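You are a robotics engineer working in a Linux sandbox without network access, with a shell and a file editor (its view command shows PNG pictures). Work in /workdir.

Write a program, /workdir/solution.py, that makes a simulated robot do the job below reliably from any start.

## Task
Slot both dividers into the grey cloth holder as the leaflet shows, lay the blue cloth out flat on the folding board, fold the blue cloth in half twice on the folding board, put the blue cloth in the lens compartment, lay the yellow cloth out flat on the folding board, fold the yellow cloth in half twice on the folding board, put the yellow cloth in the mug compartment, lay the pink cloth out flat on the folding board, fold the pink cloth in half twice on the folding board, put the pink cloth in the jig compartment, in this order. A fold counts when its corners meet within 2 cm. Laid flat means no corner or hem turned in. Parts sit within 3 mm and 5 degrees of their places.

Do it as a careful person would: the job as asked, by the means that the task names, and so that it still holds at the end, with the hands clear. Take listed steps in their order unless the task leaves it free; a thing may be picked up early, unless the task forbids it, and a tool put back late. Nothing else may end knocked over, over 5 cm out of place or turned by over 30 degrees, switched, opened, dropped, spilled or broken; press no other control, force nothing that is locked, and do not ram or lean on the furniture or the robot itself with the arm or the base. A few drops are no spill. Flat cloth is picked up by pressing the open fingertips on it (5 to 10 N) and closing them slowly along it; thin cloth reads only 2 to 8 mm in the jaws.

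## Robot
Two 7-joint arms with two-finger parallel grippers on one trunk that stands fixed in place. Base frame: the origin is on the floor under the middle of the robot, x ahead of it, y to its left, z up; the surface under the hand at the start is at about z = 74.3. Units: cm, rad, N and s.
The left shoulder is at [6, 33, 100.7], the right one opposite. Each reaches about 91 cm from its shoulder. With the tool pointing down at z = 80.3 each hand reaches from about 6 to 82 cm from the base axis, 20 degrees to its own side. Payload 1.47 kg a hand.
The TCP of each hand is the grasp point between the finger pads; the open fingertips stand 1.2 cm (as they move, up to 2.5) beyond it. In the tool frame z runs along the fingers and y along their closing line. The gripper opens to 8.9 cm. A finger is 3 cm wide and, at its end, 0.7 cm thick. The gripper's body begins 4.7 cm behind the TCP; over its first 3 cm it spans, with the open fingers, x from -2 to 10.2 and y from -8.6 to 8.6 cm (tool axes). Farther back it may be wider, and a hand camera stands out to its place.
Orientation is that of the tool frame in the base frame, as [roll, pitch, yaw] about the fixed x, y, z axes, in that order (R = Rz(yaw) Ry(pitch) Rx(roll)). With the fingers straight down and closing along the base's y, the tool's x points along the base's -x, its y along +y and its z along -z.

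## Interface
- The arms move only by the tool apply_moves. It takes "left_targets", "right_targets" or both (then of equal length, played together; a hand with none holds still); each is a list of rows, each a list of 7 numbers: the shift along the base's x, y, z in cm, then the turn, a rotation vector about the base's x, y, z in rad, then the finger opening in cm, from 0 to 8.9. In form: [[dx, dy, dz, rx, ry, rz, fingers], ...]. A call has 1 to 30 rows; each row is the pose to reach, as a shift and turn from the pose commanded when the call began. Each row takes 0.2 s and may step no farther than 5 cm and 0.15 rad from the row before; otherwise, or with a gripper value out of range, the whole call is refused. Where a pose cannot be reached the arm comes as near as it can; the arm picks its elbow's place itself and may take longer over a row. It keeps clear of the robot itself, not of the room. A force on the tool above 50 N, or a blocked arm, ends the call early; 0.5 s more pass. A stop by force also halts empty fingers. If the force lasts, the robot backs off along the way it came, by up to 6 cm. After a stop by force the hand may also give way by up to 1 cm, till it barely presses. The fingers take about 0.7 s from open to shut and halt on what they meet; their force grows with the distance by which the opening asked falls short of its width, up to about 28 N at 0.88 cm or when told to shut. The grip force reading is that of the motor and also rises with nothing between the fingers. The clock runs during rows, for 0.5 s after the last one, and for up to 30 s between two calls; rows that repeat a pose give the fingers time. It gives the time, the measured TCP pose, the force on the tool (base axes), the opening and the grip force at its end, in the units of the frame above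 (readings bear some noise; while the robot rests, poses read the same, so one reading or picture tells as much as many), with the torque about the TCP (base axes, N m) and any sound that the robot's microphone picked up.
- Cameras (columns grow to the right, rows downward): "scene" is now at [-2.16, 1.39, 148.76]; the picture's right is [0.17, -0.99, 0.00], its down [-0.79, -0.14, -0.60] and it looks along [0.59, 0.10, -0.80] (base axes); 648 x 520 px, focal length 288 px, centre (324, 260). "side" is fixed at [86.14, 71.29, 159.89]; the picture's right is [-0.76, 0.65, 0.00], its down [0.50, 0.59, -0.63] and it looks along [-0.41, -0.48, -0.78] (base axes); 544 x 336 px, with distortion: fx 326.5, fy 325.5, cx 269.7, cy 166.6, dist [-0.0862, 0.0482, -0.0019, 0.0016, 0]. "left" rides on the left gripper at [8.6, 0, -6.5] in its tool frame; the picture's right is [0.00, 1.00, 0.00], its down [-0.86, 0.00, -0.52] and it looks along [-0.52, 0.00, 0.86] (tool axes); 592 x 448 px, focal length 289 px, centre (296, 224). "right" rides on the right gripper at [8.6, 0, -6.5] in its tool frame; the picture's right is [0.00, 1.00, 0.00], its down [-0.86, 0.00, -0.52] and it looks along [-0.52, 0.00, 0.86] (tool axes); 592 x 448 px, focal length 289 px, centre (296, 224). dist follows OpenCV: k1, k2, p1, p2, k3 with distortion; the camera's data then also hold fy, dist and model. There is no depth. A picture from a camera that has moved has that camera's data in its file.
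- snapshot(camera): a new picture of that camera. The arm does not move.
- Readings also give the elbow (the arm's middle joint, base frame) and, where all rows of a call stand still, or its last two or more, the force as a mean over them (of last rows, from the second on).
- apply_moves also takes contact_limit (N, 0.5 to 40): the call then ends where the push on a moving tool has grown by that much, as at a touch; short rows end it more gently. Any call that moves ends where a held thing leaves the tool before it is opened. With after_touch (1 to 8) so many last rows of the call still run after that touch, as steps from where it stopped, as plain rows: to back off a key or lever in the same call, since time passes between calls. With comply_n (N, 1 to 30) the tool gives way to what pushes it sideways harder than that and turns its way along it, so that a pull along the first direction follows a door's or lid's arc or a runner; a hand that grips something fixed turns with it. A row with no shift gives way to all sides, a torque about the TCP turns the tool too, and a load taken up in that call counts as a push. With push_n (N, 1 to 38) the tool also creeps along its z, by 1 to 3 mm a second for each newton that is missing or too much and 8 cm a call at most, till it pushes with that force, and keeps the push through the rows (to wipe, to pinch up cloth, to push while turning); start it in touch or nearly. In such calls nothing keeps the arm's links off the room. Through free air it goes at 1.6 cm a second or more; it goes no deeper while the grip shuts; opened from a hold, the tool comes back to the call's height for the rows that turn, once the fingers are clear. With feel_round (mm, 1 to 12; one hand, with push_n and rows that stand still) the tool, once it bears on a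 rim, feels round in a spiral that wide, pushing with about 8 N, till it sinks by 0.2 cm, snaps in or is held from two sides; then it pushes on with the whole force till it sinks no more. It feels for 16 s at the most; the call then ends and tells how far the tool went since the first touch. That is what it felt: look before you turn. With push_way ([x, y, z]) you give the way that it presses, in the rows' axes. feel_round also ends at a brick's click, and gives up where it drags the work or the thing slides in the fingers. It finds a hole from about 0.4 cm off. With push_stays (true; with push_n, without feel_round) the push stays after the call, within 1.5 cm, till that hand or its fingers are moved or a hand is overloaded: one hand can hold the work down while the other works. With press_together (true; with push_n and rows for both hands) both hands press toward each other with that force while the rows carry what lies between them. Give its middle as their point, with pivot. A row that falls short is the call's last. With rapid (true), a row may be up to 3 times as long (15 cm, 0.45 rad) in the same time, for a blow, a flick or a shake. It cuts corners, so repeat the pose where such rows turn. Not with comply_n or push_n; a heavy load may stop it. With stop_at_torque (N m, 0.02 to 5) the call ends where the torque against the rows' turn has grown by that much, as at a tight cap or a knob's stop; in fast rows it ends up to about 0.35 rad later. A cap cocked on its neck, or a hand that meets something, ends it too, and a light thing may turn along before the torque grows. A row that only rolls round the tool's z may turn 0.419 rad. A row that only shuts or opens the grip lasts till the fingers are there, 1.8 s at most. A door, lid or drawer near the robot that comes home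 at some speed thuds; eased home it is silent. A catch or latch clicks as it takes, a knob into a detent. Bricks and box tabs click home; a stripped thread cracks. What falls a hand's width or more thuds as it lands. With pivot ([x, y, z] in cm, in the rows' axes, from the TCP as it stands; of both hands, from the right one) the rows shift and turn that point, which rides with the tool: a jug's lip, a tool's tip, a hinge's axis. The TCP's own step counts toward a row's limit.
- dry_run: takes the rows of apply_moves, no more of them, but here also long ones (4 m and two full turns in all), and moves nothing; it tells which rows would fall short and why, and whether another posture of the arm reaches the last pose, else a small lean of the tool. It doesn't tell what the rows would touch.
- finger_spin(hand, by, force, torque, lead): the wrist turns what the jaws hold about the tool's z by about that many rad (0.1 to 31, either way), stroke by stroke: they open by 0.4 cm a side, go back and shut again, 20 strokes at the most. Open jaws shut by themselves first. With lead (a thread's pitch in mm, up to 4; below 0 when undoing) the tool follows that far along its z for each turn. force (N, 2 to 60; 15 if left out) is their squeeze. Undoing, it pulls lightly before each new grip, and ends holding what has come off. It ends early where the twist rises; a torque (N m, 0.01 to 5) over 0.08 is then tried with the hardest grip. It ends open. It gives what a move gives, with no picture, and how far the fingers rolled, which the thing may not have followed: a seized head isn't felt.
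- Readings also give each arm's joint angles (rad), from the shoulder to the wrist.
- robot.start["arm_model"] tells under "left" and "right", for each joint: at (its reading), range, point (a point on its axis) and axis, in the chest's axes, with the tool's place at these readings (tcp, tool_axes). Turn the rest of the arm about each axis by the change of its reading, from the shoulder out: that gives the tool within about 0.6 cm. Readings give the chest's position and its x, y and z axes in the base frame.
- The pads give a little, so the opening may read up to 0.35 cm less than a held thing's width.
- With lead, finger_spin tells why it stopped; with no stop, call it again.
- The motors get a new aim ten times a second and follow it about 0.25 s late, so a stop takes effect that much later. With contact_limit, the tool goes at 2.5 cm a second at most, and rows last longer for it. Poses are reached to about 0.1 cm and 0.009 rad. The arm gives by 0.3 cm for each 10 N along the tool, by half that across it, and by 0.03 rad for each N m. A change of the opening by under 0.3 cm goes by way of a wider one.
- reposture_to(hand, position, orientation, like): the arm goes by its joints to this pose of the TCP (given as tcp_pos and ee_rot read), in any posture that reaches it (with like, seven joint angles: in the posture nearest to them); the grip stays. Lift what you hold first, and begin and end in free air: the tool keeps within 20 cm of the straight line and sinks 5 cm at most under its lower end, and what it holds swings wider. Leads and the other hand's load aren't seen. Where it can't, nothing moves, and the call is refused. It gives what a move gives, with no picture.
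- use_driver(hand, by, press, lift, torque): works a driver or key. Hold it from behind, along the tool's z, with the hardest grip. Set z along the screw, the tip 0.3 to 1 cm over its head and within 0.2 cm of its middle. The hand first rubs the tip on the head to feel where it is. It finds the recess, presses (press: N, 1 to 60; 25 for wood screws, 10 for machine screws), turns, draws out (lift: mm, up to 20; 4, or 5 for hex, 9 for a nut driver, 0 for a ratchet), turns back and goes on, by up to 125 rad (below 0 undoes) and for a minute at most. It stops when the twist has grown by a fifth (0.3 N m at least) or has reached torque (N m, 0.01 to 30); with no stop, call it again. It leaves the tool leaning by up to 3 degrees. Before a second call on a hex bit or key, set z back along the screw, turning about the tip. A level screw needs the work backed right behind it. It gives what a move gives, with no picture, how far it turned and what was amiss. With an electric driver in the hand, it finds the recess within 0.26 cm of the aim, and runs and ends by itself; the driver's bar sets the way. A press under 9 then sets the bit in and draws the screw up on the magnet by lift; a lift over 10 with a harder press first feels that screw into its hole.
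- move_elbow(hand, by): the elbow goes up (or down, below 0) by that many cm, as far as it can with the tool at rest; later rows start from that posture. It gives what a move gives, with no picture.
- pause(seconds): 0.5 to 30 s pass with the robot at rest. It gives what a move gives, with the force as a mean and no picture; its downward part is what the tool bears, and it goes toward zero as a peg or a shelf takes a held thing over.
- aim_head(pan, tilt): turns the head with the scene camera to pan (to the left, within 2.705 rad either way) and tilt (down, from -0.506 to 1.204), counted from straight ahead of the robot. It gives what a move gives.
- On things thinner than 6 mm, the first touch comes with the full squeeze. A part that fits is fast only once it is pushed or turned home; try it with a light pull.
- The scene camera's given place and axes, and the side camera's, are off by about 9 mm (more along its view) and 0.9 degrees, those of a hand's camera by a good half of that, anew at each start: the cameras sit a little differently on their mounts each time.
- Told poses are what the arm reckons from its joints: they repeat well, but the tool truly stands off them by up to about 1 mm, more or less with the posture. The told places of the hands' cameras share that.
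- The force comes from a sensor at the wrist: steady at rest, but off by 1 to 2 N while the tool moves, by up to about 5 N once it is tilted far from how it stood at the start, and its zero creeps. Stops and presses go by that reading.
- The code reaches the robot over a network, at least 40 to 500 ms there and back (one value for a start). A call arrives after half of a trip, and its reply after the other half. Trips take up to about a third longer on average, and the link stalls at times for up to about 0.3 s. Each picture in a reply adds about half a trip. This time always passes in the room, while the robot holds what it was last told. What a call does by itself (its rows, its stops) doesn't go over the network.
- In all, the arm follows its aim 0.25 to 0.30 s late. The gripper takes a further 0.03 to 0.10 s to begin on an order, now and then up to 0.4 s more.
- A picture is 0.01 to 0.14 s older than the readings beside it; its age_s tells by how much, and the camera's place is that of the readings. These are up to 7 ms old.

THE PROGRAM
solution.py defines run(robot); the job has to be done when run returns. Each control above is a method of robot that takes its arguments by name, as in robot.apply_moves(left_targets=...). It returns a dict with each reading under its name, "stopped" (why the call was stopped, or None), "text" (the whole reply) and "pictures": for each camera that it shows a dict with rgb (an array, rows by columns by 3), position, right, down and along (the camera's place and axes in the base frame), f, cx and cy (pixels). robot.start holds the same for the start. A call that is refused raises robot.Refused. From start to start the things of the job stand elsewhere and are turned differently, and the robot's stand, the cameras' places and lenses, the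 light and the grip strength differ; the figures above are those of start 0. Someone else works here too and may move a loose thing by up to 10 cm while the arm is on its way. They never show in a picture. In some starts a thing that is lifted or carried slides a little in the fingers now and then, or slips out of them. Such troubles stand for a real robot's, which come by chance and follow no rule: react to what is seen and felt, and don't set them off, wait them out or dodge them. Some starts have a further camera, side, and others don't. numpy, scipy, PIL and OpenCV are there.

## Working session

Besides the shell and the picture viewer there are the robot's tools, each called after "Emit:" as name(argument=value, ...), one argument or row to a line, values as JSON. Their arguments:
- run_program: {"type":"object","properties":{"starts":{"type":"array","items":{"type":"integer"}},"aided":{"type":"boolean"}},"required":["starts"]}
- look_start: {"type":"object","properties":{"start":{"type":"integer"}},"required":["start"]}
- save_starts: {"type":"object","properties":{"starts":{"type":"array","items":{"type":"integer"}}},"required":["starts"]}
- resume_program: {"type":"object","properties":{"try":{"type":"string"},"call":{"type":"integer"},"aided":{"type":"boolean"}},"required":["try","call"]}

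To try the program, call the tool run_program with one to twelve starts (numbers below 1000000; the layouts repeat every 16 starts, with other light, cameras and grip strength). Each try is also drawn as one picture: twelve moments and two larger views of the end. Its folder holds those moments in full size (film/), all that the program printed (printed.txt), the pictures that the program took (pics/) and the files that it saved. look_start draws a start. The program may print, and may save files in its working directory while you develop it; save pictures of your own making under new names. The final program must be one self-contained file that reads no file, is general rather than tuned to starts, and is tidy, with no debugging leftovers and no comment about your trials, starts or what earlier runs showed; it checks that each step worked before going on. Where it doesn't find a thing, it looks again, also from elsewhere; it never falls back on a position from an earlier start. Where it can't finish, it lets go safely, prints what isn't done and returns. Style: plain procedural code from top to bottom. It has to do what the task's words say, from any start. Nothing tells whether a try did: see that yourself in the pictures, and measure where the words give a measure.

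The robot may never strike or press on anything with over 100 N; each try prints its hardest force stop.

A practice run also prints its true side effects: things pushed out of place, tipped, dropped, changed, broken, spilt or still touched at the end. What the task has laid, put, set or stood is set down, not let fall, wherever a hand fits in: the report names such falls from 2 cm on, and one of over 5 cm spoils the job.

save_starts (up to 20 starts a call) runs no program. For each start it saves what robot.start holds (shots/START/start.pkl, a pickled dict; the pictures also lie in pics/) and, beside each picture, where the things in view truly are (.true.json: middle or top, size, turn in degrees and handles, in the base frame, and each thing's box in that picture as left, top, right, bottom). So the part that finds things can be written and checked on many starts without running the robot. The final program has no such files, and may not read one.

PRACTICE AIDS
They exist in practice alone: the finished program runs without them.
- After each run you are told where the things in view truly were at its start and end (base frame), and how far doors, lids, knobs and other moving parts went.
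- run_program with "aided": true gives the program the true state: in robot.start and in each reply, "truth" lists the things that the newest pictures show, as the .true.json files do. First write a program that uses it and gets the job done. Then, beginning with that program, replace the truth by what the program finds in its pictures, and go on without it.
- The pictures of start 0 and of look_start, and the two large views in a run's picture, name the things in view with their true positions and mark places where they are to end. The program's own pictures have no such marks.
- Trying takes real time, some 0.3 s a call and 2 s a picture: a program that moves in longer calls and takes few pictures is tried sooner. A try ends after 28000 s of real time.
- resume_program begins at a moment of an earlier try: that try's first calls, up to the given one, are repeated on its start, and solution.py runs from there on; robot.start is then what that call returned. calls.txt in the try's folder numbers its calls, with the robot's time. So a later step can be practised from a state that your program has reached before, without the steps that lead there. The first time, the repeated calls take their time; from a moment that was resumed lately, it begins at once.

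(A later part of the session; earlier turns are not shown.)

```bash
cd /workdir && cat src/30_survey.py src/40_dividers.py
```

```text
# ---------------------------------------------------------------- board and holder

def thin_lines(view):
    """Per pixel, how much brighter it is than a dark, grey ground close around it."""
    grey = cv2.GaussianBlur(view["rgb"].astype(np.float32).mean(axis=2), (0, 0), 0.7)
    ground = cv2.morphologyEx(grey, cv2.MORPH_OPEN, np.ones((7, 7)))
    return (grey - ground) / (ground + 10)


def find_board(view, z):
    """The folding board's frame, from its white grid, or None."""
    points = level_grid((5, -90), (100, 90), z, 4)
    lines, _ = resample(view, thin_lines(view), points)
    lines = cv2.GaussianBlur(np.minimum(lines, 0.12), (0, 0), 1.2)[::2, ::2]
    patch = level_grid((-20, -20), (20.1, 20.1), 0, 2)
    best, frame = 0.7, None
    for yaw in np.radians(np.arange(-44, 46, 2)):
        local = np.abs(into_frame(np.array([0, 0, 0, yaw]), patch.reshape(-1, 3))[:, :2])
        off = np.minimum(local, np.abs(local - GRID)).min(axis=1)
        inside = local.max(axis=1) < GRID + 1
        pattern = np.exp(-(off / 0.6) ** 2) * inside
        pattern = (pattern - pattern[inside].mean()) * inside
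        pattern = (pattern / pattern[pattern > 0].sum() / 0.04).reshape(patch.shape[:2])
        _, score, _, (i, j) = cv2.minMaxLoc(cv2.filter2D(lines, -1, pattern, borderType=cv2.BORDER_CONSTANT))
        if score > best:
            best, frame = score, np.append(points[2 * j, 2 * i], yaw)
    return frame


def board_crossings(view, frame):
    """The crossings of the board's white lines, as pairs of place on the board and pixel."""
    lines = thin_lines(view)
    across = np.arange(-0.9, 0.91, 0.03)
    along = np.concatenate([np.arange(-11.5, -1, 0.1), np.arange(1.1, 11.55, 0.1)])
    fitted = {}
    for axis, place in itertools.product((0, 1), (-GRID, 0, GRID)):
        local = np.zeros((len(along), len(across), 3))
        local[..., axis], local[..., 1 - axis] = np.meshgrid(place + across, along)
        strip, seen = resample(view, lines, from_frame(frame, local.reshape(-1, 3)).reshape(local.shape))
        strip = gaussian_filter1d(strip.reshape(-1, 7, len(across)).mean(axis=1), 2, axis=1)
        good = seen.reshape(len(strip), -1).all(axis=1) & (strip.max(axis=1) - np.median(strip, axis=1) > 0.06)
        weight = np.maximum(strip - 0.6 * strip.max(axis=1, keepdims=True), 0) + 1e-9
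        found, at = weight @ across / weight.sum(axis=1), along.reshape(-1, 7).mean(axis=1)
        for slack in (0.4, 0.15, 0.06, 0.06):
            if good.sum() < 17:
                break
            line = np.polyfit(at[good], found[good], 1)
            good &= np.abs(np.polyval(line, at) - found) < slack
        else:
            fitted[axis, place] = line + [0, place]
    pairs = []
    for x, y in itertools.product((-GRID, 0, GRID), repeat=2):
        if (0, x) in fitted and (1, y) in fitted:
            (a, b), (c, d) = fitted[0, x], fitted[1, y]
            crossing = np.append(np.linalg.solve([[1, -a], [-c, 1]], [b, d]), 0)
            pairs.append(((x, y, 0), project(view, from_frame(frame, crossing))))
    return pairs


def find_labels(view, z):
    """The middles of the coloured labels on the holder's floor that this view shows whole."""
    found = {}
    for colour in LABELS:
        for outline in patches(colourfulness(view, colour) > (0.42 if colour == "yellow" else 0.3), 60):
            if not in_picture(view, outline).all():
                continue
            hull = cv2.convexHull(on_level(view, outline, z)[:, :2].astype(np.float32))
            short, long = sorted(cv2.minAreaRect(hull)[1])
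            if abs(short - 4) < 0.9 and abs(long - 10) < 1 and cv2.contourArea(hull) > 0.85 * short * long:
                found[colour] = np.append(middle_of(hull), z)
    return found


def holder_frame(labels):
    """The holder's frame from two or three of its labels, or None if they do not fit it."""
    if len(labels) < 2:
        return None
    seen = np.array(list(labels.values()))
    own = np.array([LABELS[colour] for colour in labels])
    a, b = (own - own.mean(axis=0)) @ [1, 1j, 0], (seen - seen.mean(axis=0)) @ [1, 1j, 0]
    frame = np.array([0, 0, 0, np.angle(np.vdot(a, b))])
    frame[:3] = (seen - from_frame(frame, own)).mean(axis=0)
    return frame if np.abs(seen - from_frame(frame, own)).max() < 1.0 else None


def calibrate(job, sightings):
    """Fit both hand cameras' mounts and the frames of board and holder to all sightings."""
    def unpack(x):
        mounts = {"left": x[:6], "right": x[6:12]}
        return mounts, {"board": np.insert(x[12:15], 2, job["board"][2]), "holder": x[15:19]}

    def misfit(x):
        mounts, frames = unpack(x)
        errors = [x[:12] / np.tile([0.6, 0.6, 0.6, 0.012, 0.012, 0.012], 2) * 1.5]
        for picture, thing, pairs in sightings:
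            own, pixels = map(np.array, zip(*pairs))
            errors.append((project(mounted(picture, mounts), from_frame(frames[thing], own)) - pixels).ravel())
        return np.concatenate(errors)

    first = np.concatenate([np.zeros(12), job["board"][[0, 1, 3]], job["holder"]])
    fit = least_squares(misfit, first, loss="soft_l1", x_scale="jac")
    job["mount"], frames = unpack(fit.x)
    job.update(frames)
    return np.median(np.abs(fit.fun[12:]))


def parked(job, hand):
    """A pose that leaves the board to the other hand and in view of the head."""
    place = from_frame(job["board"], [-3, 36 * SIDE[hand], 30])
    return pose(place, place[2], azimuth(job, hand, place), opening=WIDE)


def park(job, hands=HANDS):
    ways = {h: parked(job, h) for h in hands}
    ways = {h: q for h, q in ways.items() if np.linalg.norm((q - job["pose"][h])[:3]) > 2}
    if ways:
        move(job, ways)
    for hand in hands:
        untwist(job, hand)


def head_search(job, finder):
    """What the finder makes of the head's picture, turning the head if need be, or None."""
    found = finder(look(job, "scene"))
    if found is None:
        first = job["reply"]["head pan, tilt"]
        for pan in (0.45, -0.45, 0.9, -0.9):
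            job["robot"].aim_head(pan=first[0] + pan, tilt=first[1])
            found = finder(look(job, "scene"))
            if found is not None:
                break
        job["robot"].aim_head(pan=first[0], tilt=first[1])
    return found


def hand_search(job, finder, places):
    """What the finder makes of a close look at one of these places, or None."""
    for place in places:
        hand = min(HANDS, key=lambda h: np.linalg.norm(parked(job, h)[:3] - place))
        park(job, [OTHER[hand]])
        found = finder(look_at(job, hand, place, 46))
        if found is not None:
            return found
    return None


def locate_board(job):
    def finder(view):
        return find_board(view, WORK_LEVEL)

    for _ in range(3):
        job["board"] = head_search(job, finder)
        if job["board"] is not None:
            return
        move(job, {h: changed(job["pose"][h], by=(0, 15 * SIDE[h], 0)) for h in HANDS})
    raise Unfinished("the folding board is not to be seen")


def locate_holder(job):
    def finder(view):
        return holder_frame(find_labels(view, job["board"][2]))

    job["holder"] = head_search(job, finder)
    if job["holder"] is None:
        job["holder"] = hand_search(job, finder, from_frame(job["board"], [[0, y, 0] for y in (-35, -50, 35)]))
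    if job["holder"] is None:
        raise Unfinished("the cloth holder is not to be seen")


def views_round(job, hand, frame, height):
    """Looks at a place from both sides with the hand turned alike, and from above with it turned."""
    ahead = azimuth(job, hand, frame)
    for swing, aside in ((-1.3, 0), (0, -12), (0, 12), (1.3, 0)):
        target = frame[:3] + np.append(aside * heading(ahead + np.pi / 2), 0)
        yield look_at(job, hand, target, height, ahead + swing, -0.1 * heading(ahead + swing))


def survey(job):
    """Find board and holder, feel the board's height and calibrate the hand cameras on them."""
    locate_board(job)
    park(job)
    locate_holder(job)
    sightings = []
    job["level"] = {}
    for hand in HANDS:
        park(job, [OTHER[hand]])
        for view in views_round(job, hand, job["board"], 38):
            seen = find_board(view, job["board"][2])
            if seen is not None and np.linalg.norm(seen - job["board"]) < 7:
                job["board"] = seen
                sightings.append((view, "board", board_crossings(view, seen)))
        move(job, {hand: within_reach(job, hand, pose(job["board"], job["board"][2] + 3, job["pose"][hand][3] - 0.7))})
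        touch_down(job, hand, job["board"][2] - 3, step=0.45)
        job["level"][hand] = job["pose"][hand][2]
        rise(job, [hand], job["level"][hand] + 15)
    for view in views_round(job, "right", job["holder"], 30):
        labels = find_labels(view, job["holder"][2])
        sightings.append((view, "holder", [(LABELS[c], project(view, labels[c])) for c in labels]))
    job["board"][2] = np.mean(list(job["level"].values()))
    job["table"] = job["board"][2] - BOARD_THICK
    if calibrate(job, [s for s in sightings if s[2]]) > 2:
        raise Unfinished("the views of board and holder do not agree")


# ---------------------------------------------------------------- dividers

def find_divider(view, colour, z, slack):
    """The middle and yaw of a divider's top edge, if it is seen whole near this height, or None."""
    points = level_grid(view["eye"][:2] - (40, 95), view["eye"][:2] + 95, z, 3)
    strength = colourfulness(view, colour) / (0.55 if colour == "orange" else 0.3)
    strength = cv2.morphologyEx(strength, cv2.MORPH_CLOSE, np.ones((5, 5)))
    for outline in patches(resample(view, strength, points)[0] > 1, 100):
        rough = points[outline[:, 1], outline[:, 0], :2]
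        short, long = sorted(cv2.minAreaRect(rough.astype(np.float32))[1])
        if short > 8 or abs(long - DIVIDER_LENGTH) > slack + 3:
            continue
        fine = level_grid(rough.min(axis=0) - 1, rough.max(axis=0) + 1, z, 20)
        outline = patches(resample(view, strength, fine)[0] > 1, 0)[0]
        edge = fine[outline[:, 1], outline[:, 0], :2] - view["eye"][:2]
        along = np.linalg.svd(edge - edge.mean(axis=0), full_matrices=False)[2][0]
        away = np.array([-along[1], along[0]])
        away *= np.sign(edge.mean(axis=0) @ away)
        u, v = edge @ along, edge @ away
        far = (v > v.mean()) & (np.abs(u - u.mean()) < 13)
        for limit in (0.4, 0.2, 0.1):
            line = np.polyfit(u[far], v[far], 1)
            off = np.abs(np.polyval(line, u) - v)
            far = off < max(limit * slack, np.percentile(off, 5))
        ends = u[off < 0.4 * slack]
        if far.sum() < 400 or abs(np.ptp(ends) - DIVIDER_LENGTH) > slack:
            continue
        mid = (ends.min() + ends.max()) / 2
        middle = view["eye"][:2] + mid * along + (np.polyval(line, mid) - DIVIDER_THICK / 2) * away
        return np.array([*middle, z, bearing(along + line[0] * away)])
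    return None


def divider_view(job, hand, frame):
    """A close look at a divider, from a little before its face."""
    facing = wrapped(frame[3] + np.pi / 2, azimuth(job, hand, frame), np.pi)
    return look_at(job, hand, frame[:3] - np.append(5 * heading(facing), 0), 30, facing, 0.17 * heading(facing))


def edge_grip(top, yaw, offset, lean, pitch=0.0):
    """The pose that holds an upright divider by its top edge, some way back from its middle."""
    along = np.append(heading(yaw), 0)
    axes = Rotation.from_rotvec(pitch * along).as_matrix() @ tool_axes(pose(top, 0, yaw, lean * along))
    return pose_of(top[:3] - offset * along - [0, 0, 2.6 - lean], axes, yaw, 0)


def plan_divider(job, frame, seat):
    """Hand, grip and seated pose for a divider, with the hand as upright as its reach allows."""
    def comfortable(hand, q):
        return 21 < stretch(job, hand, q) < ARM_LENGTH - 1.2 and abs(q[3] - azimuth(job, hand, q)) < 2.5

    def yaws(hand, place):
        ahead = azimuth(job, hand, place)
        return sorted((wrapped(place[3] + flip, ahead) for flip in (0, np.pi)), key=lambda yaw: abs(yaw - ahead))

    holds = itertools.product(HANDS, (3.5, 5, 6.5, 8, 9.5), np.arange(0, 0.61, 0.1), np.arange(-8, 9) * 0.03)
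    for hand, offset, lean, pitch in sorted(holds, key=lambda h: 3 * SIDE[h[0]] + h[1] / 6 + 2 * h[2] + 90 * h[3] ** 2):
        pairs = itertools.product(yaws(hand, frame), yaws(hand, seat))
        for yaw, seat_yaw in sorted(pairs, key=lambda pair: round(abs(pair[0] - pair[1]) / 1.5)):
            grip, seated = edge_grip(frame, yaw, offset, lean, pitch), edge_grip(seat, seat_yaw, offset, lean)
            if comfortable(hand, grip) and comfortable(hand, dipped(seated, seat, DIP, 0)):
                return hand, grip, seated
    raise Unfinished("it stands out of reach")


def holds_divider(job, hand):
    return abs(job["reply"][hand + "_opening"] - DIVIDER_THICK) < 0.25


def dipped(q, seat, tilt, depth):
    """A seated pose, raised and tipped so that the divider's near end is this deep under the rim."""
    along = np.append(heading(q[3]), 0)
    corner = seat[:3] - DIVIDER_LENGTH / 2 * along - [0, 0, DIVIDER_HEIGHT]
    turn = Rotation.from_rotvec(tilt * np.cross(along, [0, 0, 1]))
    tip = corner + turn.apply(q[:3] - corner) + [0, 0, DIVIDER_HEIGHT - depth]
    return pose_of(tip, turn.as_matrix() @ tool_axes(q), q[3], 0)


def fetch_divider(job, hand, grip, seated, seat):
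    """Pick the divider up and bring it over its slots. True if it is still held there."""
    park(job, [OTHER[hand]])
    ready = changed(grip, opening=2.4)
    move(job, {hand: [changed(ready, by=(*-4 * heading(azimuth(job, hand, grip)), 11)), changed(ready, by=(0, 0, 4))]})
    if not move(job, {hand: ready}, step=1, contact_limit=6):
        return False
    set_fingers(job, [hand], 0, 3)
    if not holds_divider(job, hand):
        return False
    move(job, {hand: changed(grip, by=(0, 0, 2.5))}, step=0.8)
    along = heading(seated[3])
    offset, lean = (seat - seated[:4])[:2] @ along, seated[4:6] @ along
    over = [edge_grip(seat + [0, 0, 6.5, 0], yaw, offset, lean) for yaw in np.linspace(grip[3], seated[3], 6)]
    move(job, {hand: [changed(grip, z=over[0][2]), *over]}, step=3.5)
    return holds_divider(job, hand)


def pitching_torque(job, hand):
    """The torque on the hand that would turn a held divider in its own plane."""
    return np.array(job["reply"][hand + "_ft_torque"]) @ tool_axes(job["pose"][hand])[:, 1]


def insert_divider(job, hand, seated, seat):
    """Dip the near end into its slot, keep it against the wall and lower the far end into the other."""
    back = -np.append(heading(seated[3]), 0)
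    first = changed(dipped(seated, seat, DIP, 1.1), by=-0.3 * back)
    move(job, {hand: changed(first, by=(0, 0, 2.2))}, step=0.7, hold=2)
    free = pitching_torque(job, hand)
    move(job, {hand: first}, step=0.5, hold=2)
    if abs(pitching_torque(job, hand) - free) > 0.24:
        return False
    if move(job, {hand: changed(first, by=1.2 * back)}, step=0.06, contact_limit=3):
        return False
    shift = (job["pose"][hand] - first)[:3] @ back - 0.3
    level = changed(dipped(seated, seat, 0, 1.3), by=(shift + 0.12) * back)
    move(job, {hand: level}, step=0.2, turn=0.012, push_n=3, push_way=back.tolist())
    level = changed(job["pose"][hand], by=-0.06 * back)
    move(job, {hand: changed(level, z=seated[2] - 0.3)}, step=0.3, comply_n=1.5, contact_limit=12)
    return holds_divider(job, hand) and job["pose"][hand][2] < seated[2] + 0.9


def let_divider_go(job, hand):
    set_fingers(job, [hand], 2.4, 3)
    rise(job, [hand], job["pose"][hand][2] + 4, step=1.5)


def stand_on_board(job, hand, seated, seat):
    """Stand the held divider on the folding board, from where it can be picked up anew."""
    along = heading(seated[3])
    offset, lean = (seat - seated[:4])[:2] @ along, seated[4:6] @ along
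    yaw = wrapped(job["board"][3] + np.pi / 2, azimuth(job, hand, job["board"]), np.pi)
    rise(job, [hand], seated[2] + 9, step=0.8)
    way = [edge_grip(seat + [0, 0, 9, 0], a, offset, lean) for a in np.linspace(seated[3], yaw, 6)]
    stood = edge_grip(job["board"] + [0, 0, DIVIDER_HEIGHT, 0], yaw, offset, lean)
    move(job, {hand: [*way, changed(stood, by=(0, 0, 9)), changed(stood, by=(0, 0, 3))]})
    touch_down(job, hand, stood[2] - 1, force=9)


def pressed_home(job, seat):
    """Press on both ends of a divider. True if they are both level with the holder's rim."""
    yaw = wrapped(seat[3] + np.pi / 2, azimuth(job, "right", seat), np.pi)
    rise(job, ["right"], seat[2] + 6)
    for end in (-13, 13):
        over = within_reach(job, "right", pose(seat[:2] + end * heading(seat[3]), seat[2] + 6, yaw))
        move(job, {"right": [over, changed(over, z=seat[2] + 1.2)]})
        top = touch_down(job, "right", seat[2] - 0.7, force=8)
        rise(job, ["right"], seat[2] + 6)
        if top is None or top > seat[2] + 0.22:
            return False
    return True


def sits_in_slots(job, colour, seat):
    frame = find_divider(divider_view(job, "right", seat), colour, seat[2], 1.5)
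    if frame is None:
        return False
    askew = abs(wrapped(frame[3] - seat[3], 0, np.pi)) * DIVIDER_LENGTH / 2
    return abs(into_frame(seat, frame[:3])[1]) + askew < 0.55 and pressed_home(job, frame)


def locate_divider(job, colour):
    """Where a divider stands, from a close look, or None."""
    top = job["board"][2] + DIVIDER_HEIGHT

    def finder(view):
        return find_divider(view, colour, top, 5)

    park(job)
    frame = head_search(job, finder)
    if frame is None:
        places = from_frame(job["board"], [[16, 0, 0], [16, -20, 0], [16, 20, 0]])
        frame = hand_search(job, finder, [*places, job["holder"][:3]])
    for _ in range(3):
        if frame is None:
            break
        view = divider_view(job, "right", frame)
        close = find_divider(view, colour, top, 1.5)
        if close is not None and np.linalg.norm((close - frame)[:2]) < 5:
            return close
        frame = finder(view)
    return None


def slot_divider(job, colour):
    home = job["holder"] + [0, 0, 0, SLOTS[colour]]
    home[2] = job["level"]["right"] + HOLDER_FLOOR + DIVIDER_HEIGHT
    for aside, askew in ((0, 0), (0, 0), (0, 1), (0, -1), (1, 0), (-1, 0), (0, 0), (0, 0)):
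        frame = locate_divider(job, colour)
        if frame is None:
            continue
        seat = home + [*0.25 * aside * heading(home[3] + np.pi / 2), 0, 0.015 * askew]
        hand, grip, seated = plan_divider(job, frame, seat)
        inserted = fetch_divider(job, hand, grip, seated, seat) and insert_divider(job, hand, seated, seat)
        if not inserted and holds_divider(job, hand):
            stand_on_board(job, hand, seated, seat)
        let_divider_go(job, hand)
        rise(job, [hand], home[2] + 8)
        if inserted:
            park(job, ["left"])
            if sits_in_slots(job, colour, seat):
                return
    raise Unfinished("it would not go into its slots")
```

```bash
cd /workdir && cat src/45_outline.py; cat exp/dbg.py; cat exp/c3.py; cat exp/e11.py; cat exp/e12.py
```

```text
# ---------------------------------------------------------------- the shape of a cloth

def cross(a, b):
    return a[..., 0] * b[..., 1] - a[..., 1] * b[..., 0]


def area_of(outline):
    return cross(outline, np.roll(outline, -1, axis=0)).sum() / 2


def depth_in(outline, point):
    """How far a point lies inside an outline; below zero outside."""
    return cv2.pointPolygonTest(outline.astype(np.float32), (float(point[0]), float(point[1])), True)


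def cloth_share(view, colour):
    """Per pixel, the part of it that is covered by something of the cloth's colour."""
    sure = colourfulness(view, colour) > (0.45 if colour == "yellow" else 0.25)
    sure = cv2.morphologyEx(sure.astype(np.uint8), cv2.MORPH_OPEN, np.ones((3, 3)))
    tint = cv2.GaussianBlur(view["rgb"].astype(np.float32), (0, 0), 0.6) @ np.float32(TINTS[colour])
    inner, outer = cv2.erode(sure, np.ones((5, 5))), 1 - cv2.dilate(sure, np.ones((7, 7)))
    high, low = (cv2.GaussianBlur(tint * part, (0, 0), 2.5) / (cv2.GaussianBlur(np.float32(part), (0, 0), 2.5) + 1e-4)
                 for part in (inner, outer))
    share = np.clip((tint - low) / np.maximum(high - low, 12), 0, 1)
    return np.where(inner | outer, inner, share).astype(np.float32)


def evenly_spaced(outline):
    """The outline, smoothed, running anticlockwise, with a point every millimetre."""
    outline = gaussian_filter1d(outline[::int(np.sign(area_of(outline)))], 1.5, axis=0, mode="wrap")
    closed = np.vstack([outline, outline[:1]])
    run = np.append(0, np.cumsum(np.linalg.norm(np.diff(closed, axis=0), axis=1)))
    return np.transpose([np.interp(np.arange(0, run[-1], 0.1), run, c) for c in closed.T])


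def cloth_outline(view, colour, z):
    """The outline of the cloth as if it lay at this height, or None. Labels and table legs are too slim for it."""
    share = cloth_share(view, colour)
    points = level_grid((5, -110), (110, 100), z, 2)
    covered = (resample(view, share, points)[0] > 0.5).astype(np.uint8)
    depth = cv2.distanceTransform(covered, cv2.DIST_L2, 5) / 2
    if depth.max() < 3.3:
        return None
    parts = cv2.connectedComponents(covered)[1]
    rough = points[(parts == parts.flat[depth.argmax()]) & (depth > 2.2), :2]
    fine = level_grid(rough.min(axis=0) - 8, rough.max(axis=0) + 8, z, 10)
    outline = patches(resample(view, share, fine)[0] > 0.5, 0)[0]
    return evenly_spaced(fine[outline[:, 1], outline[:, 0], :2])


def fitted_line(points):
    """A point on the best line through these points, its direction along them, and their scatter."""
    middle = points.mean(axis=0)
    way = np.linalg.svd(points - middle, full_matrices=False)[2][0]
    way *= np.sign((points[-1] - points[0]) @ way)
    return middle, way, np.std(cross(points - middle, way))


def stretch_of(outline, first, last):
    return outline.take(range(first, last if last > first else last + len(outline)), axis=0, mode="wrap")


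def corners_of(outline):
    """The outline's corners in turn. Their flaw is 0 if sharp and square, and about 1 if doubtful."""
    before, after = outline - np.roll(outline, 25, axis=0), np.roll(outline, -25, axis=0) - outline
    bend = gaussian_filter1d(np.arctan2(cross(before, after), (before * after).sum(axis=1)), 2, mode="wrap")
    found = []
    for i in np.flatnonzero((bend > 0.5) & (bend == maximum_filter1d(bend, 51, mode="wrap"))):
        a, into, rough_a = fitted_line(stretch_of(outline, i - 55, i - 10))
        b, out, rough_b = fitted_line(stretch_of(outline, i + 10, i + 55))
        place = a + into * cross(b - a, out) / max(cross(into, out), 0.3)
        blunt = np.linalg.norm(stretch_of(outline, i - 15, i + 15) - place, axis=1).min()
        askew = np.arctan2(cross(into, out), into @ out) - np.pi / 2
        flaw = np.linalg.norm([askew / 0.6, blunt / 1.2, rough_a / 0.35, rough_b / 0.35])
        found.append({"index": i, "place": place if blunt < 0.7 else outline[i], "flaw": min(flaw, 1.5)})
    return found


def edges_of(outline):
    """The long stretches between two corners, with a flaw that is low for a whole edge of the cloth."""
    found = []
    for first, last in itertools.permutations(corners_of(outline), 2):
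        chord = last["place"] - first["place"]
        between = stretch_of(outline, first["index"], last["index"])
        bulge = np.abs(cross(between - first["place"], unit(chord))).max()
        spare = np.linalg.norm(chord) - CLOTH
        misfit = spare / 1.5 if spare > 0 else min(-spare / 5, 0.7 - spare / 15)
        if -13 < spare and bulge < 6:
            found.append({"ends": (first["place"], last["place"]),
                          "length": min(max(len(between) / 10, CLOTH + spare), CLOTH + spare + 2, CLOTH),
                          "flaw": np.linalg.norm([first["flaw"], last["flaw"], bulge / 3, misfit])})
    return found


def quadrangle(outline):
    """The four-sided figure that fits an outline: its corners, anticlockwise."""
    box = cv2.boxPoints(cv2.minAreaRect(outline.astype(np.float32)))
    ends = sorted(np.linalg.norm(outline - corner, axis=1).argmin() for corner in box)
    sides = [stretch_of(outline, first, last) for first, last in zip(ends, np.roll(ends, -1))]
    found = []
    for before, after in zip(sides[-1:] + sides[:-1], sides):
        (a, into, _), (b, out, _) = fitted_line(before[-70:][:62]), fitted_line(after[:70][-62:])
        found.append(a + into * cross(b - a, out) / max(cross(into, out), 0.3))
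    return np.array(found)


def side_lengths(figure):
    return np.linalg.norm(np.roll(figure, -1, axis=0) - figure, axis=1)


def lies_flat(outline):
    """True if the outline is that of the whole cloth, with no corner or hem turned in."""
    square = quadrangle(outline)
    missing = max(-depth_in(outline, corner) for corner in square)
    sides = side_lengths(square)
    return area_of(outline) > 0.9 * CLOTH ** 2 and missing < 1.1 and CLOTH - 2.3 < sides.min() < sides.max() < CLOTH + 1


import time, pickle, builtins
def log(*a):
    with open("log.txt", "a") as f: f.write(" ".join(map(str, a)) + "\n")
def rnd(a, n=2): return np.round(np.asarray(a, float), n).tolist()
DBG = {"n": 0, "truth": None, "calls": 0}
_send = send
def send(job, rows, **options):
    import inspect
    t = time.time()
    r = _send(job, rows, **options)
    DBG["truth"] = r.get("truth") or DBG["truth"]; DBG["calls"] += 1
    who = ">".join([f.function for f in inspect.stack(0)[1:5] if f.function not in ("move", "g", "<module>", "_run_code", "_run_module_as_main")][:2][::-1])
    s = f"  #{DBG['calls']} [{who}] t={r['time']}"
    for h in rows:
        s += f" | {h[0]} {rnd(job['pose'][h][:6])} F={r[h+'_wrist_force']} o={r[h+'_opening']} g={r[h+'_grasp_force']}"
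        if DBG.get("joints"): s += f" T={r[h+'_ft_torque']} j={rnd(r[h+'_joint angles'])}"
    extra = [l[:170] for l in r["text"].split("\n") if not l.startswith(("time", "stops so far", "left_", "right_", "chest", "head pan", "left joints", "right joints"))]
    extra = ["TOUCH" if "changed by as much as was asked" in e else "!! " + e for e in extra]
    log(s, *extra)
    if DBG.get('show'): show(DBG['show'])
    return r
_photo = photo
def photo(job, camera):
    r = job["robot"].snapshot(camera=camera); DBG["calls"] += 1
    p = dict(r["pictures"][camera], camera=camera)
    DBG["truth"] = r.get("truth") or DBG["truth"]
    DBG["n"] += 1
    p["id"] = DBG["n"]
    d = dict(p, truth=r.get("truth"), mount={h: m.copy() for h, m in job["mount"].items()}, pose={h: q.copy() for h, q in job["pose"].items()}, tag=DBG.get("tag"),
             known={k: job[k] for k in ("board", "holder", "shoulder", "tint") if k in job})
    d["rgb"] = cv2.imencode(".png", p["rgb"])[1]
    pickle.dump(d, open(f"p{DBG['n']:03d}.pkl", "wb"))
    log(f"  #{DBG['calls']} photo p{DBG['n']:03d} {camera} {DBG.get('tag')}")
    return p
def truth(name):
    T = DBG["truth"]
    for t in (T["things"] if isinstance(T, dict) else T or []):
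        if t["name"] == name: return t
def show(name):
    t = truth(name)
    log("   TRUTH", name, None if t is None else {k: t[k] for k in t if k not in ("name", "box", "size")})
def short(r):
    if isinstance(r, np.ndarray): return rnd(r) if r.size < 20 else r.shape
    if isinstance(r, (float, np.floating)): return round(float(r), 2)
    if isinstance(r, np.bool_): return bool(r)
    if isinstance(r, (tuple, list)): return [short(x) for x in r[:6]]
    if isinstance(r, dict): return "view" if "rgb" in r else "job" if "robot" in r else {k: short(x) for k, x in r.items()}
    return r
def traced(*names):
    for name in names:
        def wrap(f, name):
            def g(*a, **k):
                old = DBG.get("tag"); DBG["tag"] = name
                try: r = f(*a, **k)
                finally: DBG["tag"] = old
                log("@" + name, *[x for x in a if isinstance(x, str)], "->", str(short(r)).replace(",", "").replace("'", "")[:300]); return r
            return g
        globals()[name] = wrap(globals()[name], name)
def layout():
    return int(np.argmin(np.linalg.norm(np.array([[50.0, 13.5, 42.8, 45.5], [50.0, -1.5, 42.3, 26.6], [40.0, -21.5, 33.3, 11.3], [50.0, 13.5, 42.8, 45.9], [45.0, -6.5, 35.3, 20.9], [45.0, 3.5, 35.7, 30.3], [50.0, 3.5, 42.0, 37.3], [45.0, -1.5, 37.6, 30.0], [45.0, 3.5, 39.4, 35.0], [45.0, 3.5, 37.0, 34.0], [45.0, 3.5, 38.0, 36.1], [45.0, 3.5, 36.4, 34.9], [50.0, 13.5, 40.8, 45.5], [40.0, -31.5, 34.0, 3.1], [50.0, 8.5, 44.8, 41.0], [55.0, 3.5, 50.0, 34.2]]) - (truth("folding board")["top"][:2] + truth("blue cloth")["centre"][:2]), axis=1)))
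import os, json
START = int(os.getcwd().split("start")[-1].split("_")[0]) if "start" in os.getcwd() else 0
def mark(job, c, tag):
    t = truth(c + " cloth")
    if t is None: return
    with open("marks.jsonl", "a") as f:
        f.write(json.dumps(dict(start=START, c=c, stage=DBG.get("stage"), tag=tag, K=rnd(np.array(t["own_corners"]) - job["board"][:3]), open=t["lies_open"], top=round(t["top_z"] - 74.3, 1),
            hands={h: rnd(job["pose"][h][:3] - job["board"][:3]) + [job["reply"][h + "_opening"]] for h in HANDS}, V=V, t=job["reply"]["time"], hem=float(np.cos(hem_side(job))))) + "\n")
def snap(job, hands, tag):
    old = DBG.get("tag"); DBG["tag"] = "z " + tag
    for h in hands: photo(job, h)
    DBG["tag"] = old
def stage(name, c):
    DBG["stage"] = name; DBG["tag"] = name + " " + c
def run(robot):
    job = connect(robot); survey(job); b = job["board"]; DBG["joints"] = 1
    for n, c in enumerate(LABELS):
        k = START % 12; i = 3 * k + n
        r = np.random.RandomState(5)
        def pick(*xs): return xs[r.permutation(36)[i] % len(xs)]
        V.update(inset0=pick(1.5, 4.5, 4.5), dwell=pick(1, 3, 9), f1=pick("mid", "hook"), inset1=pick(3.5, 5.0),
                 bite2=pick(3.0, 4.0), thick2=pick(0.27, 0.37), force2=pick(6, 14),
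                 stow=pick(0, 0, 1), bite3=pick(4.5, 6.0), thick3=pick(0.55, 0.75), force3=pick(6, 14))
        log("@" + c, job["reply"]["time"])
        try:
            stage("L", c); o = lay_out(job, c, None)
        except Unfinished as e:
            log("@FAIL", e); o = find_cloth(job, c, b[:2])
        try:
            mark(job, c, "end")
            stage("F1", c); fold_once(job, c, o)
            o = find_cloth(job, c, b[:2], 38, 0.5); mark(job, c, "end")
            stage("F2", c); fold_again(job, c, o)
            o = find_cloth(job, c, middle_of(o) + [0, 6.5], 30, 0.8); mark(job, c, "end")
            stage("S", c); stow(job, c, o)
            o = find_cloth(job, c, from_frame(job["holder"], LABELS[c])[:2], 30, 0.8); mark(job, c, "end")
            if holder_gap(job, middle_of(o)) > 0: break
        except Unfinished as e: log("@FAIL", e); break
_work = work_fingers
def work_fingers(job, hand, changes, force):
    changes = list(changes); n = len(changes)
    cuts = [0, n // 2, 3 * n // 4, n - 1] if changes[0][6] > 0 else [0, 1, 3, 5, n - 1]
    snap(job, [hand], hand[0] + " w0")
    for a, b in zip(cuts, cuts[1:]):
        _work(job, hand, changes[a:b + 1], force); snap(job, [hand], "%s w%.1f" % (hand[0], changes[b][6])); mark(job, "blue", hand[0] + " w%.1f" % changes[b][6])
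def run(robot):
    job = resumed(robot); b = job["board"]; c = "blue"
    V.update(f1="hook", inset1=1.5, dwell=1, thick1=0.13)
    stage("L", c); o = find_cloth(job, c, b[:2]); mark(job, c, "end")
    job["hem"] = b[3] + np.pi
    stage("F1", c); fold_once(job, c, o)
    o = find_cloth(job, c, b[:2], 38, 0.5); mark(job, c, "end")
```

```bash
cd /workdir && cat src/50_cloth.py
```

```text
# ---------------------------------------------------------------- finding and gripping cloth

V = {"bite1": 2.5, "thick1": 0.18, "inset0": 4.5, "inset1": 5.0, "inset2": 5.5, "bite2": 3.5, "thick2": 0.33, "force2": 7,
     "over2": 0.0, "low2": 1.2, "arc2": 0.85, "f1": "mid", "dwell": 3, "bite3": 5.0, "thick3": 0.65, "force3": 8, "inset3": 5.5,
     "stow": 0, "pin": 1, "iron": 1, "tries": 7, "rmax": 0.22}


def on_board(job, xy):
    """Board coordinates of a point or of points."""
    return (np.asarray(xy)[..., :2] - job["board"][:2]) @ np.column_stack(
        [heading(job["board"][3]), heading(job["board"][3] + np.pi / 2)])


def board_point(job, x, y):
    return from_frame(job["board"], [x, y, 0])[:2]


def holder_gap(job, xy):
    """How far a point lies outside the holder."""
    return np.abs(into_frame(job["holder"], [*xy[:2], 0])[:2]).max() - HOLDER / 2


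def ground(job, xy):
    """The height of the board or the table at a point."""
    return job["board"][2] if np.abs(on_board(job, xy)).max() < BOARD / 2 + 1 else job["table"]


def nearer_hand(job, xy):
    """The hand on whose side of the board a point lies; on the board, the one that reaches it better."""
    aside = on_board(job, xy)[1]
    if abs(aside) > BOARD / 2:
        return "left" if aside > 0 else "right"
    return min(HANDS, key=lambda h: abs(np.linalg.norm(xy[:2] - job["shoulder"][h][:2]) - 47))


def seen_whole(view, outline, z):
    """True if neither the picture's border nor the open fingers cut the outline."""
    pixels = project(view, np.column_stack([outline, np.full(len(outline), z)]))
    aside, low = ((pixels - [view["cx"], view["cy"]]) / view["f"]).T
    return in_picture(view, pixels, 4).all() and not np.any((low > 0.13) & (np.abs(aside) > 0.3))


def find_cloth(job, colour, place=None, height=46.0, above=0.2):
    """The cloth's outline, from a close look at where it should be, or else wherever it is."""
    z = job["board"][2] + above

    def finder(view):
        return cloth_outline(view, colour, z)

    for _ in range(5):
        if place is None:
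            park(job)
            outline = head_search(job, finder)
            if outline is None:
                outline = hand_search(job, finder, from_frame(job["board"], SEARCH_PLACES))
            if outline is None:
                break
        else:
            hand = nearer_hand(job, place)
            park(job, [OTHER[hand]])
            view = look_at(job, hand, [*place, z], height)
            untwist(job, hand)
            outline = finder(view)
            if outline is not None and seen_whole(view, outline, z):
                others = (cloth_outline(view, other, z) for other in LABELS if other != colour)
                job["others"] = [other for other in others if other is not None]
                return outline
            height = min(height + 6, 58)
        place = None if outline is None else (outline.min(axis=0) + outline.max(axis=0)) / 2
    raise Unfinished("it is not to be seen")


def still_there(job, hand, colour, outline):
    """True if the cloth round the waiting hand lies as the outline says."""
    view = look(job, hand)
    q = job["pose"][hand]
    middle = q[:2] + heading(q[3])
    points = level_grid(middle - 6, middle + 6, job["board"][2] + 0.4, 1)
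    share, seen = resample(view, cloth_share(view, colour), points)
    seen &= project(view, points)[..., 1] < view["cy"] + 0.1 * view["f"]
    depths = np.array([depth_in(outline, point) for point in points[seen]])
    return np.sum(((share[seen] > 0.5) != (depths > 0)) & (np.abs(depths) > 1.0)) < 5


def leaning_along(job, hand, q):
    """The pose, leaning as far as the arm needs, but so that both fingertips stay at one height."""
    way = heading(q[3]) * np.sign(np.cos(q[3] - azimuth(job, hand, q)))
    leant = [changed(q, lean=q[4:6] + lean * way) for lean in np.arange(0, 0.3, 0.03)]
    return next((p for p in leant if stretch(job, hand, p) < ARM_LENGTH - 1.2), None)


def reaching(job, hand, q):
    leant = leaning_along(job, hand, q)
    return within_reach(job, hand, q) if leant is None else leant


def cloth_grip(job, hand, point, inward, bite, width):
    """The open pose whose inner finger stands by the bite inside a point of the cloth's edge."""
    xy = point + (bite - width / 2) * heading(inward)
    yaw = wrapped(inward + np.pi / 2, azimuth(job, hand, xy), np.pi)
    return pose(xy, ground(job, xy), yaw, opening=width)


def straddling(inward, opening, thick):
    """The change of a shut pose that keeps the inner finger there, on cloth this thick, and the outer one off it."""
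    roll = min(thick / (opening + 0.7), V["rmax"], thick / 1.5)
    return np.array([*-opening / 2 * heading(inward), -roll * opening / 2, 0, *roll * heading(inward), opening])


def work_fingers(job, hand, changes, force):
    """Go from the first of these changes of pose through the others, pressing down all the while."""
    q = job["pose"][hand]
    send(job, {hand: [row_between(q, q + change - changes[0]) for change in changes[1:]]}, push_n=force, push_way=[0, 0, -1])


def holds_cloth(job, hands):
    return all(0.02 < job["reply"][h + "_opening"] < 2.2 for h in hands)


def hover(job, grips):
    """Bring the open hands over their grips."""
    return move(job, {h: reaching(job, h, changed(q, by=(0, 0, 10))) for h, q in grips.items()}, hold=1)


def pinch(job, hand, grip, inward, thick=0.0, force=5.0):
    """Press the open fingers on the cloth and shut them; at an edge, the inner one stays."""
    widths = np.linspace(grip[6], 0, int(2 * grip[6]))
    changes = [straddling(inward, w, thick) if thick else pose((0, 0), 0, 0, opening=w) for w in widths]
    grip = reaching(job, hand, changed(grip, lean=changes[0][4:6]))
    if not move(job, {hand: changed(grip, by=(0, 0, 5.5))}):
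        return False
    touch_down(job, hand, grip[2] - 1.0, step=0.4)
    work_fingers(job, hand, changes[:1] * 3 + changes, force)
    return holds_cloth(job, [hand])


def open_on_cloth(job, hand, inward, opening=4.0, roll=0.0, dwell=1):
    """Pin the cloth down with the inner finger while the outer one opens away from it."""
    q = commanded(job, hand)
    move(job, {hand: changed(q, lean=q[4:6] - roll * heading(inward))})
    touch_down(job, hand, job["table"] - 0.3, force=2, step=0.25)
    changes = [pose(-w / 2 * heading(inward), roll * w / 2, 0, opening=w) for w in np.linspace(0, opening, 10)]
    if dwell > 3:
        for k in range(0, 9, 3):
            work_fingers(job, hand, np.repeat(changes[k:k + 4], dwell, axis=0)[dwell - 1:], 3)
    else:
        work_fingers(job, hand, np.repeat(changes, dwell, axis=0)[dwell - 1:], 3)


def iron(job, hand, point, inward, inside=4.0, layers=1):
    """Stroke the hem at a point of the edge flat, from the inside out."""
    q = job["pose"][hand]
    over = reaching(job, hand, pose(point + inside * heading(inward), job["board"][2] + 4.5, wrapped(inward + np.pi / 2, q[3], np.pi)))
    move(job, {hand: [changed(q, z=max(q[2], over[2])), over]}, step=2, hold=2)
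    move(job, {hand: changed(over, z=job["board"][2] + 1 + 0.3 * layers)}, step=1)
    open_on_cloth(job, hand, inward, inside + 0.5, 0.03 * layers, V["dwell"])


def let_cloth_go(job, hands, opening=4.5):
    """Open the fingers just clear of what is under them and take the hands up."""
    rise(job, hands, job["board"][2] + 0.8)
    move(job, {h: changed(commanded(job, h), opening=max(opening, job["opening"][h])) for h in hands}, hold=3)
    clear_cloth(job, hands)


def clear_cloth(job, hands):
    rise(job, hands, job["board"][2] + 5, step=1.5)
    rise(job, hands, job["board"][2] + 11)


# ---------------------------------------------------------------- laying a cloth out

def grab(job, hand, outline, point, depth):
    """Pinch a crumpled cloth some way inside a point of its outline. True if it is held."""
    inward = bearing(middle_of(outline) - point)
    grip = cloth_grip(job, hand, point, inward, depth + 2.5, 5.0)
    park(job, [OTHER[hand]])
    if hover(job, {hand: grip}) and pinch(job, hand, grip, inward, force=6):
        return True
    let_cloth_go(job, [hand])
    return False


def drag(job, hand, way, turn):
    """Pull the held cloth along points (x, y, height) of the board, turning the hand, and let it go."""
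    yaws = job["pose"][hand][3] + turn * np.minimum(np.linspace(0, 1.5, len(way)), 1)
    points = from_frame(job["board"], way)
    if move(job, {hand: [within_reach(job, hand, pose(p, p[2], yaw)) for p, yaw in zip(points, yaws)]}, step=2.2):
        move(job, {hand: changed(commanded(job, hand), opening=4, by=unit(points[-1] - points[-2])[:2])}, hold=2)
    let_cloth_go(job, [hand])


def apart_from_others(job, point):
    """How far a point is from the other cloths, including what may be hidden of them."""
    return min((-depth_in(cv2.convexHull(o.astype(np.float32)), point) for o in job["others"]), default=99.0)


def leading_point(job, outline, towards, attempt):
    """A point of the outline by which to pull the cloth that way: a corner if there is one, away from other cloths."""
    middle = middle_of(outline)
    choice = [(c["place"], c["flaw"]) for c in corners_of(outline)] + [(point, 1.7) for point in outline[::25]]
    costs = [flaw - 2.5 * unit(point - middle) @ unit(towards) + max(9 - apart_from_others(job, point), 0) / 2
             for point, flaw in choice]
    return choice[np.argsort(costs)[attempt // 2 % 3]][0]


def fetch_cloth(job, outline, attempt):
    """Drag a cloth from the table on to the board, which also pulls it open."""
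    middle = middle_of(outline)
    hand = nearer_hand(job, middle)
    side = SIDE[hand]
    point = leading_point(job, outline, heading(job["board"][3] - side * 2.0), attempt)
    if grab(job, hand, outline, point, 2.0 + 1.5 * (attempt % 2)):
        x, y = on_board(job, job["pose"][hand])
        way = [(x, y - side, 1.2), (min(x, 6), min(y * side - 3, 18) * side, 1.2), (7, 10 * side, 1.2),
               (7, 4 * side, 1.2), (-1, -5 * side, 1.2), (-8, -12 * side, 1.1)]
        drag(job, hand, way, wrapped(job["board"][3] - side * 2.36 - bearing(point - middle)))


def pull_open(job, outline, attempt):
    """Draw the top layer of a folded or bunched cloth over to the far side of the board."""
    middle = middle_of(outline)
    point = leading_point(job, outline, middle - job["board"][:2] + heading(2.4 * attempt), 0)
    hand = nearer_hand(job, job["board"])
    if grab(job, hand, outline, point, 3.0):
        start = on_board(job, job["pose"][hand])
        end = -12 * start / np.abs(start).max()
        drag(job, hand, [(*start * 0.8, 5), (0, 0, 11), (*end * 0.7, 5), (*end, 1.2)], 0)


def slide_cloth(job, middle, goal, turn):
    """Press two fingertips on the cloth's middle and slide and turn it on the board."""
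    hand = nearer_hand(job, (middle + goal) / 2)
    park(job, [OTHER[hand]])
    turn += np.clip(turn, -0.3, 0.3)
    first = pose(middle, job["board"][2], azimuth(job, hand, middle) - turn / 2, opening=7.0)
    if hover(job, {hand: first}) and move(job, {hand: changed(commanded(job, hand), z=first[2] + 3)}):
        touch_down(job, hand, first[2] - 1.5, force=2, step=0.4)
        last = changed(job["pose"][hand], by=(*goal - middle, 0, turn))
        move(job, {hand: last}, step=0.8, turn=0.07, push_n=3, push_way=[0, 0, -1])
    clear_cloth(job, [hand])


def edge_point(outline, first, last, inset):
    """The point of the outline that lies so far from the first corner along the edge to the last."""
    along = unit(last - first)
    return outline[(np.abs((outline - first) @ along - inset) + 0.2 * np.abs(cross(outline - first, along))).argmin()]


def paired_grips(job, points, inward, bite, width):
    """For each hand its grip at one of two points, with the cameras away from each other if the wrists allow."""
    points = sorted(points, key=lambda point: -on_board(job, point)[1])
    grips = {h: cloth_grip(job, h, p, inward, bite, width) for h, p in zip(HANDS, points)}
    twists = {}
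    for hand, grip in grips.items():
        across = job["board"][3] + SIDE[hand] * np.pi / 2
        grip[3] = wrapped(grip[3], across, np.pi)
        twists[hand] = max(abs(grip[3] - azimuth(job, hand, grip)),
                           abs(across - azimuth(job, hand, board_point(job, -12, 9 * SIDE[hand]))))
    worst = max(twists, key=twists.get)
    if twists[worst] > 2.9:
        log("@twist", rnd(twists[worst]))
    return grips


def edge_grips(job, outline, first, last, inset):
    """Both hands' grips on the edge between two corners, which run anticlockwise, and its inward direction."""
    inward = bearing(last - first) + np.pi / 2
    points = edge_point(outline, first, last, inset), edge_point(outline, last, first, inset)
    return paired_grips(job, points, inward, V["bite1"], 4.0), inward


def take_edge(job, colour, outline, grips, inward, thick, force=5.0):
    """Pinch the cloth's edge with each of the hands. Unless all of them hold it, it is let go."""
    if not (hover(job, grips) and all(still_there(job, h, colour, outline) for h in grips)):
        return False
    for hand, grip in grips.items():
        for deeper in (0.0, 0.6):
            if pinch(job, hand, changed(grip, by=deeper * (thick > 0) * heading(inward)), inward, thick, force):
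                break
            rise(job, [hand], grip[2] + 5.5)
    if holds_cloth(job, grips):
        mark(job, colour, "pinched")
        return True
    for hand in grips:
        if holds_cloth(job, [hand]):
            open_on_cloth(job, hand, inward)
    let_cloth_go(job, list(grips))
    return False


def draw_out(job, inward, apart, first, course):
    """Lift what both hands hold, set it square across the board and lay it down along a course of (inward, up)."""
    turn = wrapped(job["board"][3] - inward, 0, np.pi)
    ahead = np.sign(np.cos(inward - job["board"][3]))
    ways = {}
    for hand in HANDS:
        q = job["pose"][hand]
        points = from_frame(job["board"], [(ahead * x, SIDE[hand] * apart / 2, z) for x, z in course])
        way = [changed(q, by=(*first[0] * heading(inward), first[1])), *(pose(p, p[2], q[3] + turn) for p in points)]
        ways[hand] = [reaching(job, hand, p) for p in way]
    if not move(job, ways, step=2.2):
        move(job, {h: ways[h][-2:] for h in HANDS}, step=2.2)
    for hand in HANDS:
        open_on_cloth(job, hand, inward + turn, roll=0.03)
    rise(job, HANDS, job["board"][2] + 4.5, step=1.5)
    return {h: ways[h][-1][:2] for h in HANDS}, inward + turn


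def spread(job, colour, outline, edge):
    """Lift the cloth by one edge till it hangs, and draw it out flat over the board."""
    inset = np.clip((np.linalg.norm(edge["ends"][1] - edge["ends"][0]) - 14) / 2, 1.5, V["inset0"])
    grips, inward = edge_grips(job, outline, *edge["ends"], inset)
    if not take_edge(job, colour, outline, grips, inward, V["thick1"]):
        return
    course = [(6, 27), (16, 27), (16, 24), (8, 17), (-5, 5), (V["bite1"] - CLOTH / 2, 0.9)]
    ends, inward = draw_out(job, inward, edge["length"] - 2 * inset, (6, 12), course)
    job["hem"] = inward
    mark(job, colour, "laid")
    if V["iron"]:
        for hand in HANDS:
            iron(job, hand, ends[hand] - V["bite1"] * heading(inward), inward)
    clear_cloth(job, HANDS)


def skew(job, first, last, period=np.pi):
    """The turn that would set the line between two points across the board."""
    return wrapped(job["board"][3] + np.pi / 2 - bearing(last - first), 0, period)


def in_both_hands_reach(job, edge):
    corners = on_board(job, edge["ends"])
    return (abs(skew(job, *edge["ends"])) < 0.75 and np.abs(corners[:, 0]).max() < BOARD / 2 + 1
            and min(apart_from_others(job, corner) for corner in edge["ends"]) > 2
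            and min(holder_gap(job, corner) for corner in edge["ends"]) > 3)


def facing(job, edge):
    """1 for an edge on the far side of the cloth, -1 for one on its near side."""
    return np.sin(bearing(edge["ends"][1] - edge["ends"][0]) - job["board"][3])


def lay_out(job, colour, place):
    """Work on the cloth till it lies flat and square on the board. Its outline then."""
    centre = job["board"][:2]
    held, job["hem"] = 0, job["board"][3]
    for attempt in range(V["tries"]):
        outline = find_cloth(job, colour, place)
        place, middle = centre, middle_of(outline)
        edge = min(edges_of(outline), default=None, key=lambda e: (
            e["flaw"] + 0.5 * (not in_both_hands_reach(job, e)) + 0.5 * max(held * facing(job, e), 0)))
        if np.abs(on_board(job, middle)).max() > BOARD / 2:
            fetch_cloth(job, outline, attempt)
        elif lies_flat(outline) and np.abs(on_board(job, outline)).max() < BOARD / 2:
            return outline
        elif edge is None:
            pull_open(job, outline, attempt)
        elif in_both_hands_reach(job, edge):
            spread(job, colour, outline, edge)
            held = np.sign(facing(job, edge))
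        else:
            turn, held = skew(job, *edge["ends"]), 0
            outward = Rotation.from_euler("z", turn).as_matrix()[:2, :2] @ (np.mean(edge["ends"], axis=0) - middle)
            slide_cloth(job, middle, board_point(job, 11 * np.sign(facing(job, edge)), 0) - outward, turn)
    raise Unfinished("it would not lie flat")


# ---------------------------------------------------------------- folding and stowing

def turn_over(job, colour, goals, low, bite, layers, arc=0.85):
    """Carry the held edge in an arc to its goals and let it go there."""
    ways = {}
    for hand, goal in goals.items():
        q = job["pose"][hand]
        span = goal - q[:2]
        ways[hand] = [reaching(job, hand, pose(
            q[:2] + span * (t / 2 + (1 - np.cos(np.pi * t)) / 4),
            q[2] + (job["board"][2] + low - q[2]) * t + arc * np.linalg.norm(span) / 2 * np.sin(np.pi * t), q[3]))
            for t in np.linspace(0, 1, 13)[1:]]
    move(job, ways, step=1.6)
    mark(job, colour, "held")
    back = {h: wrapped(job["pose"][h][3] + np.pi / 2, bearing(-span), np.pi) for h in goals}
    if V["pin"]:
        for hand in goals:
            open_on_cloth(job, hand, back[hand], 4.5, 0.12)
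    else:
        move(job, {h: changed(commanded(job, h), opening=4.5) for h in goals}, hold=3)
    rise(job, list(goals), job["board"][2] + 4.5, step=1.5)
    mark(job, colour, "opened")
    for hand, goal in goals.items():
        iron(job, hand, goal + bite * unit(span), back[hand], bite + 2, layers)
    clear_cloth(job, list(goals))


def edge_towards(figure, direction):
    """The figure's corners, beginning with the two of the side that faces a direction."""
    middles = (figure + np.roll(figure, -1, axis=0)) / 2
    return np.roll(figure, -(middles @ heading(direction)).argmax(), axis=0)


def hem_side(job):
    return job["hem"]


def fold_once(job, colour, outline):
    if V["f1"] == "hook":
        job["hem"] += np.pi
    a, b, c, d = edge_towards(quadrangle(outline), hem_side(job) + np.pi)
    inset = V["inset1"]
    if V["f1"] == "hook":
        grips, inward = edge_grips(job, outline, a, b, inset)
        if take_edge(job, colour, outline, grips, inward, V["thick1"]):
            goals, back = edge_grips(job, outline, c, d, inset)
            turn_over(job, colour, {h: q[:2] + (q[6] / 2 - 0.4) * heading(back) for h, q in goals.items()}, 0.8, V["bite1"], 2)
        return
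    first, last = (a + d) / 2, (b + c) / 2
    along, inward = unit(last - first), bearing(last - first) + np.pi / 2
    points = first + inset * along, last - inset * along
    if take_edge(job, colour, outline, paired_grips(job, points, inward, 2.25, 4.5), inward, 0.0, 6):
        end = -4.5 - 3 * np.cos(inward - job["board"][3])
        draw_out(job, inward, np.linalg.norm(points[1] - points[0]), (0, 13), [(end + 22, 13), (end + 20, 11.2), (end + 9, 7), (end, 1.1)])
        clear_cloth(job, HANDS)


def fold_again(job, colour, outline):
    a, b, c, d = edge_towards(quadrangle(outline), job["board"][3] - np.pi / 2)
    inward = bearing(b - a) + np.pi / 2
    if (a - b) @ heading(hem_side(job)) < 0:
        a, b, c, d = b, a, d, c
    park(job, ["left"])
    grip = cloth_grip(job, "right", a + V["inset2"] * unit(b - a), inward, V["bite2"], V["bite2"] + 1.0)
    if take_edge(job, colour, outline, {"right": grip}, inward, V["thick2"], V["force2"]):
        goal = d + V["inset2"] * unit(c - d) + (V["bite2"] - V["over2"]) * unit(a - d)
        turn_over(job, colour, {"right": goal}, V["low2"], V["bite2"], 4, V["arc2"])


def stow(job, colour, outline):
    square = a, b, c, d = edge_towards(quadrangle(outline), job["board"][3] - np.pi / 2)
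    if (a - b) @ heading(hem_side(job)) < 0:
        a, b, c, d = b, a, d, c
    middle = square.mean(axis=0)
    along = unit([a, c][V["stow"]] - d)
    point = d + V["inset3"] * along
    inward = wrapped(bearing(along) + np.pi / 2, bearing(middle - point), np.pi)
    park(job, ["left"])
    grip = cloth_grip(job, "right", point, inward, V["bite3"], V["bite3"] + 1)
    if take_edge(job, colour, outline, {"right": grip}, inward, V["thick3"], V["force3"]):
        q = job["pose"]["right"]
        reach = 2 * np.linalg.norm(middle - point) - V["bite3"]
        end = from_frame(job["holder"], LABELS[colour]) + np.append(q[:2] - middle + 0.5 * heading(inward), 0)
        course = [(reach, reach + 6.5), (reach, reach + 1.5), (reach / 2, reach / 2 + 1.3), (0, 1.4)]
        move(job, {"right": [changed(q, by=(*2 * heading(inward), 6)), changed(q, by=(*3 * heading(inward), reach + 6.5), lean=(0, 0)),
                             *(pose(end[:2] + x * heading(inward), end[2] + z, q[3]) for x, z in course)]}, step=1.8)
        mark(job, colour, "held")
        open_on_cloth(job, "right", inward, V["bite3"], 0.03)
        clear_cloth(job, ["right"])
```

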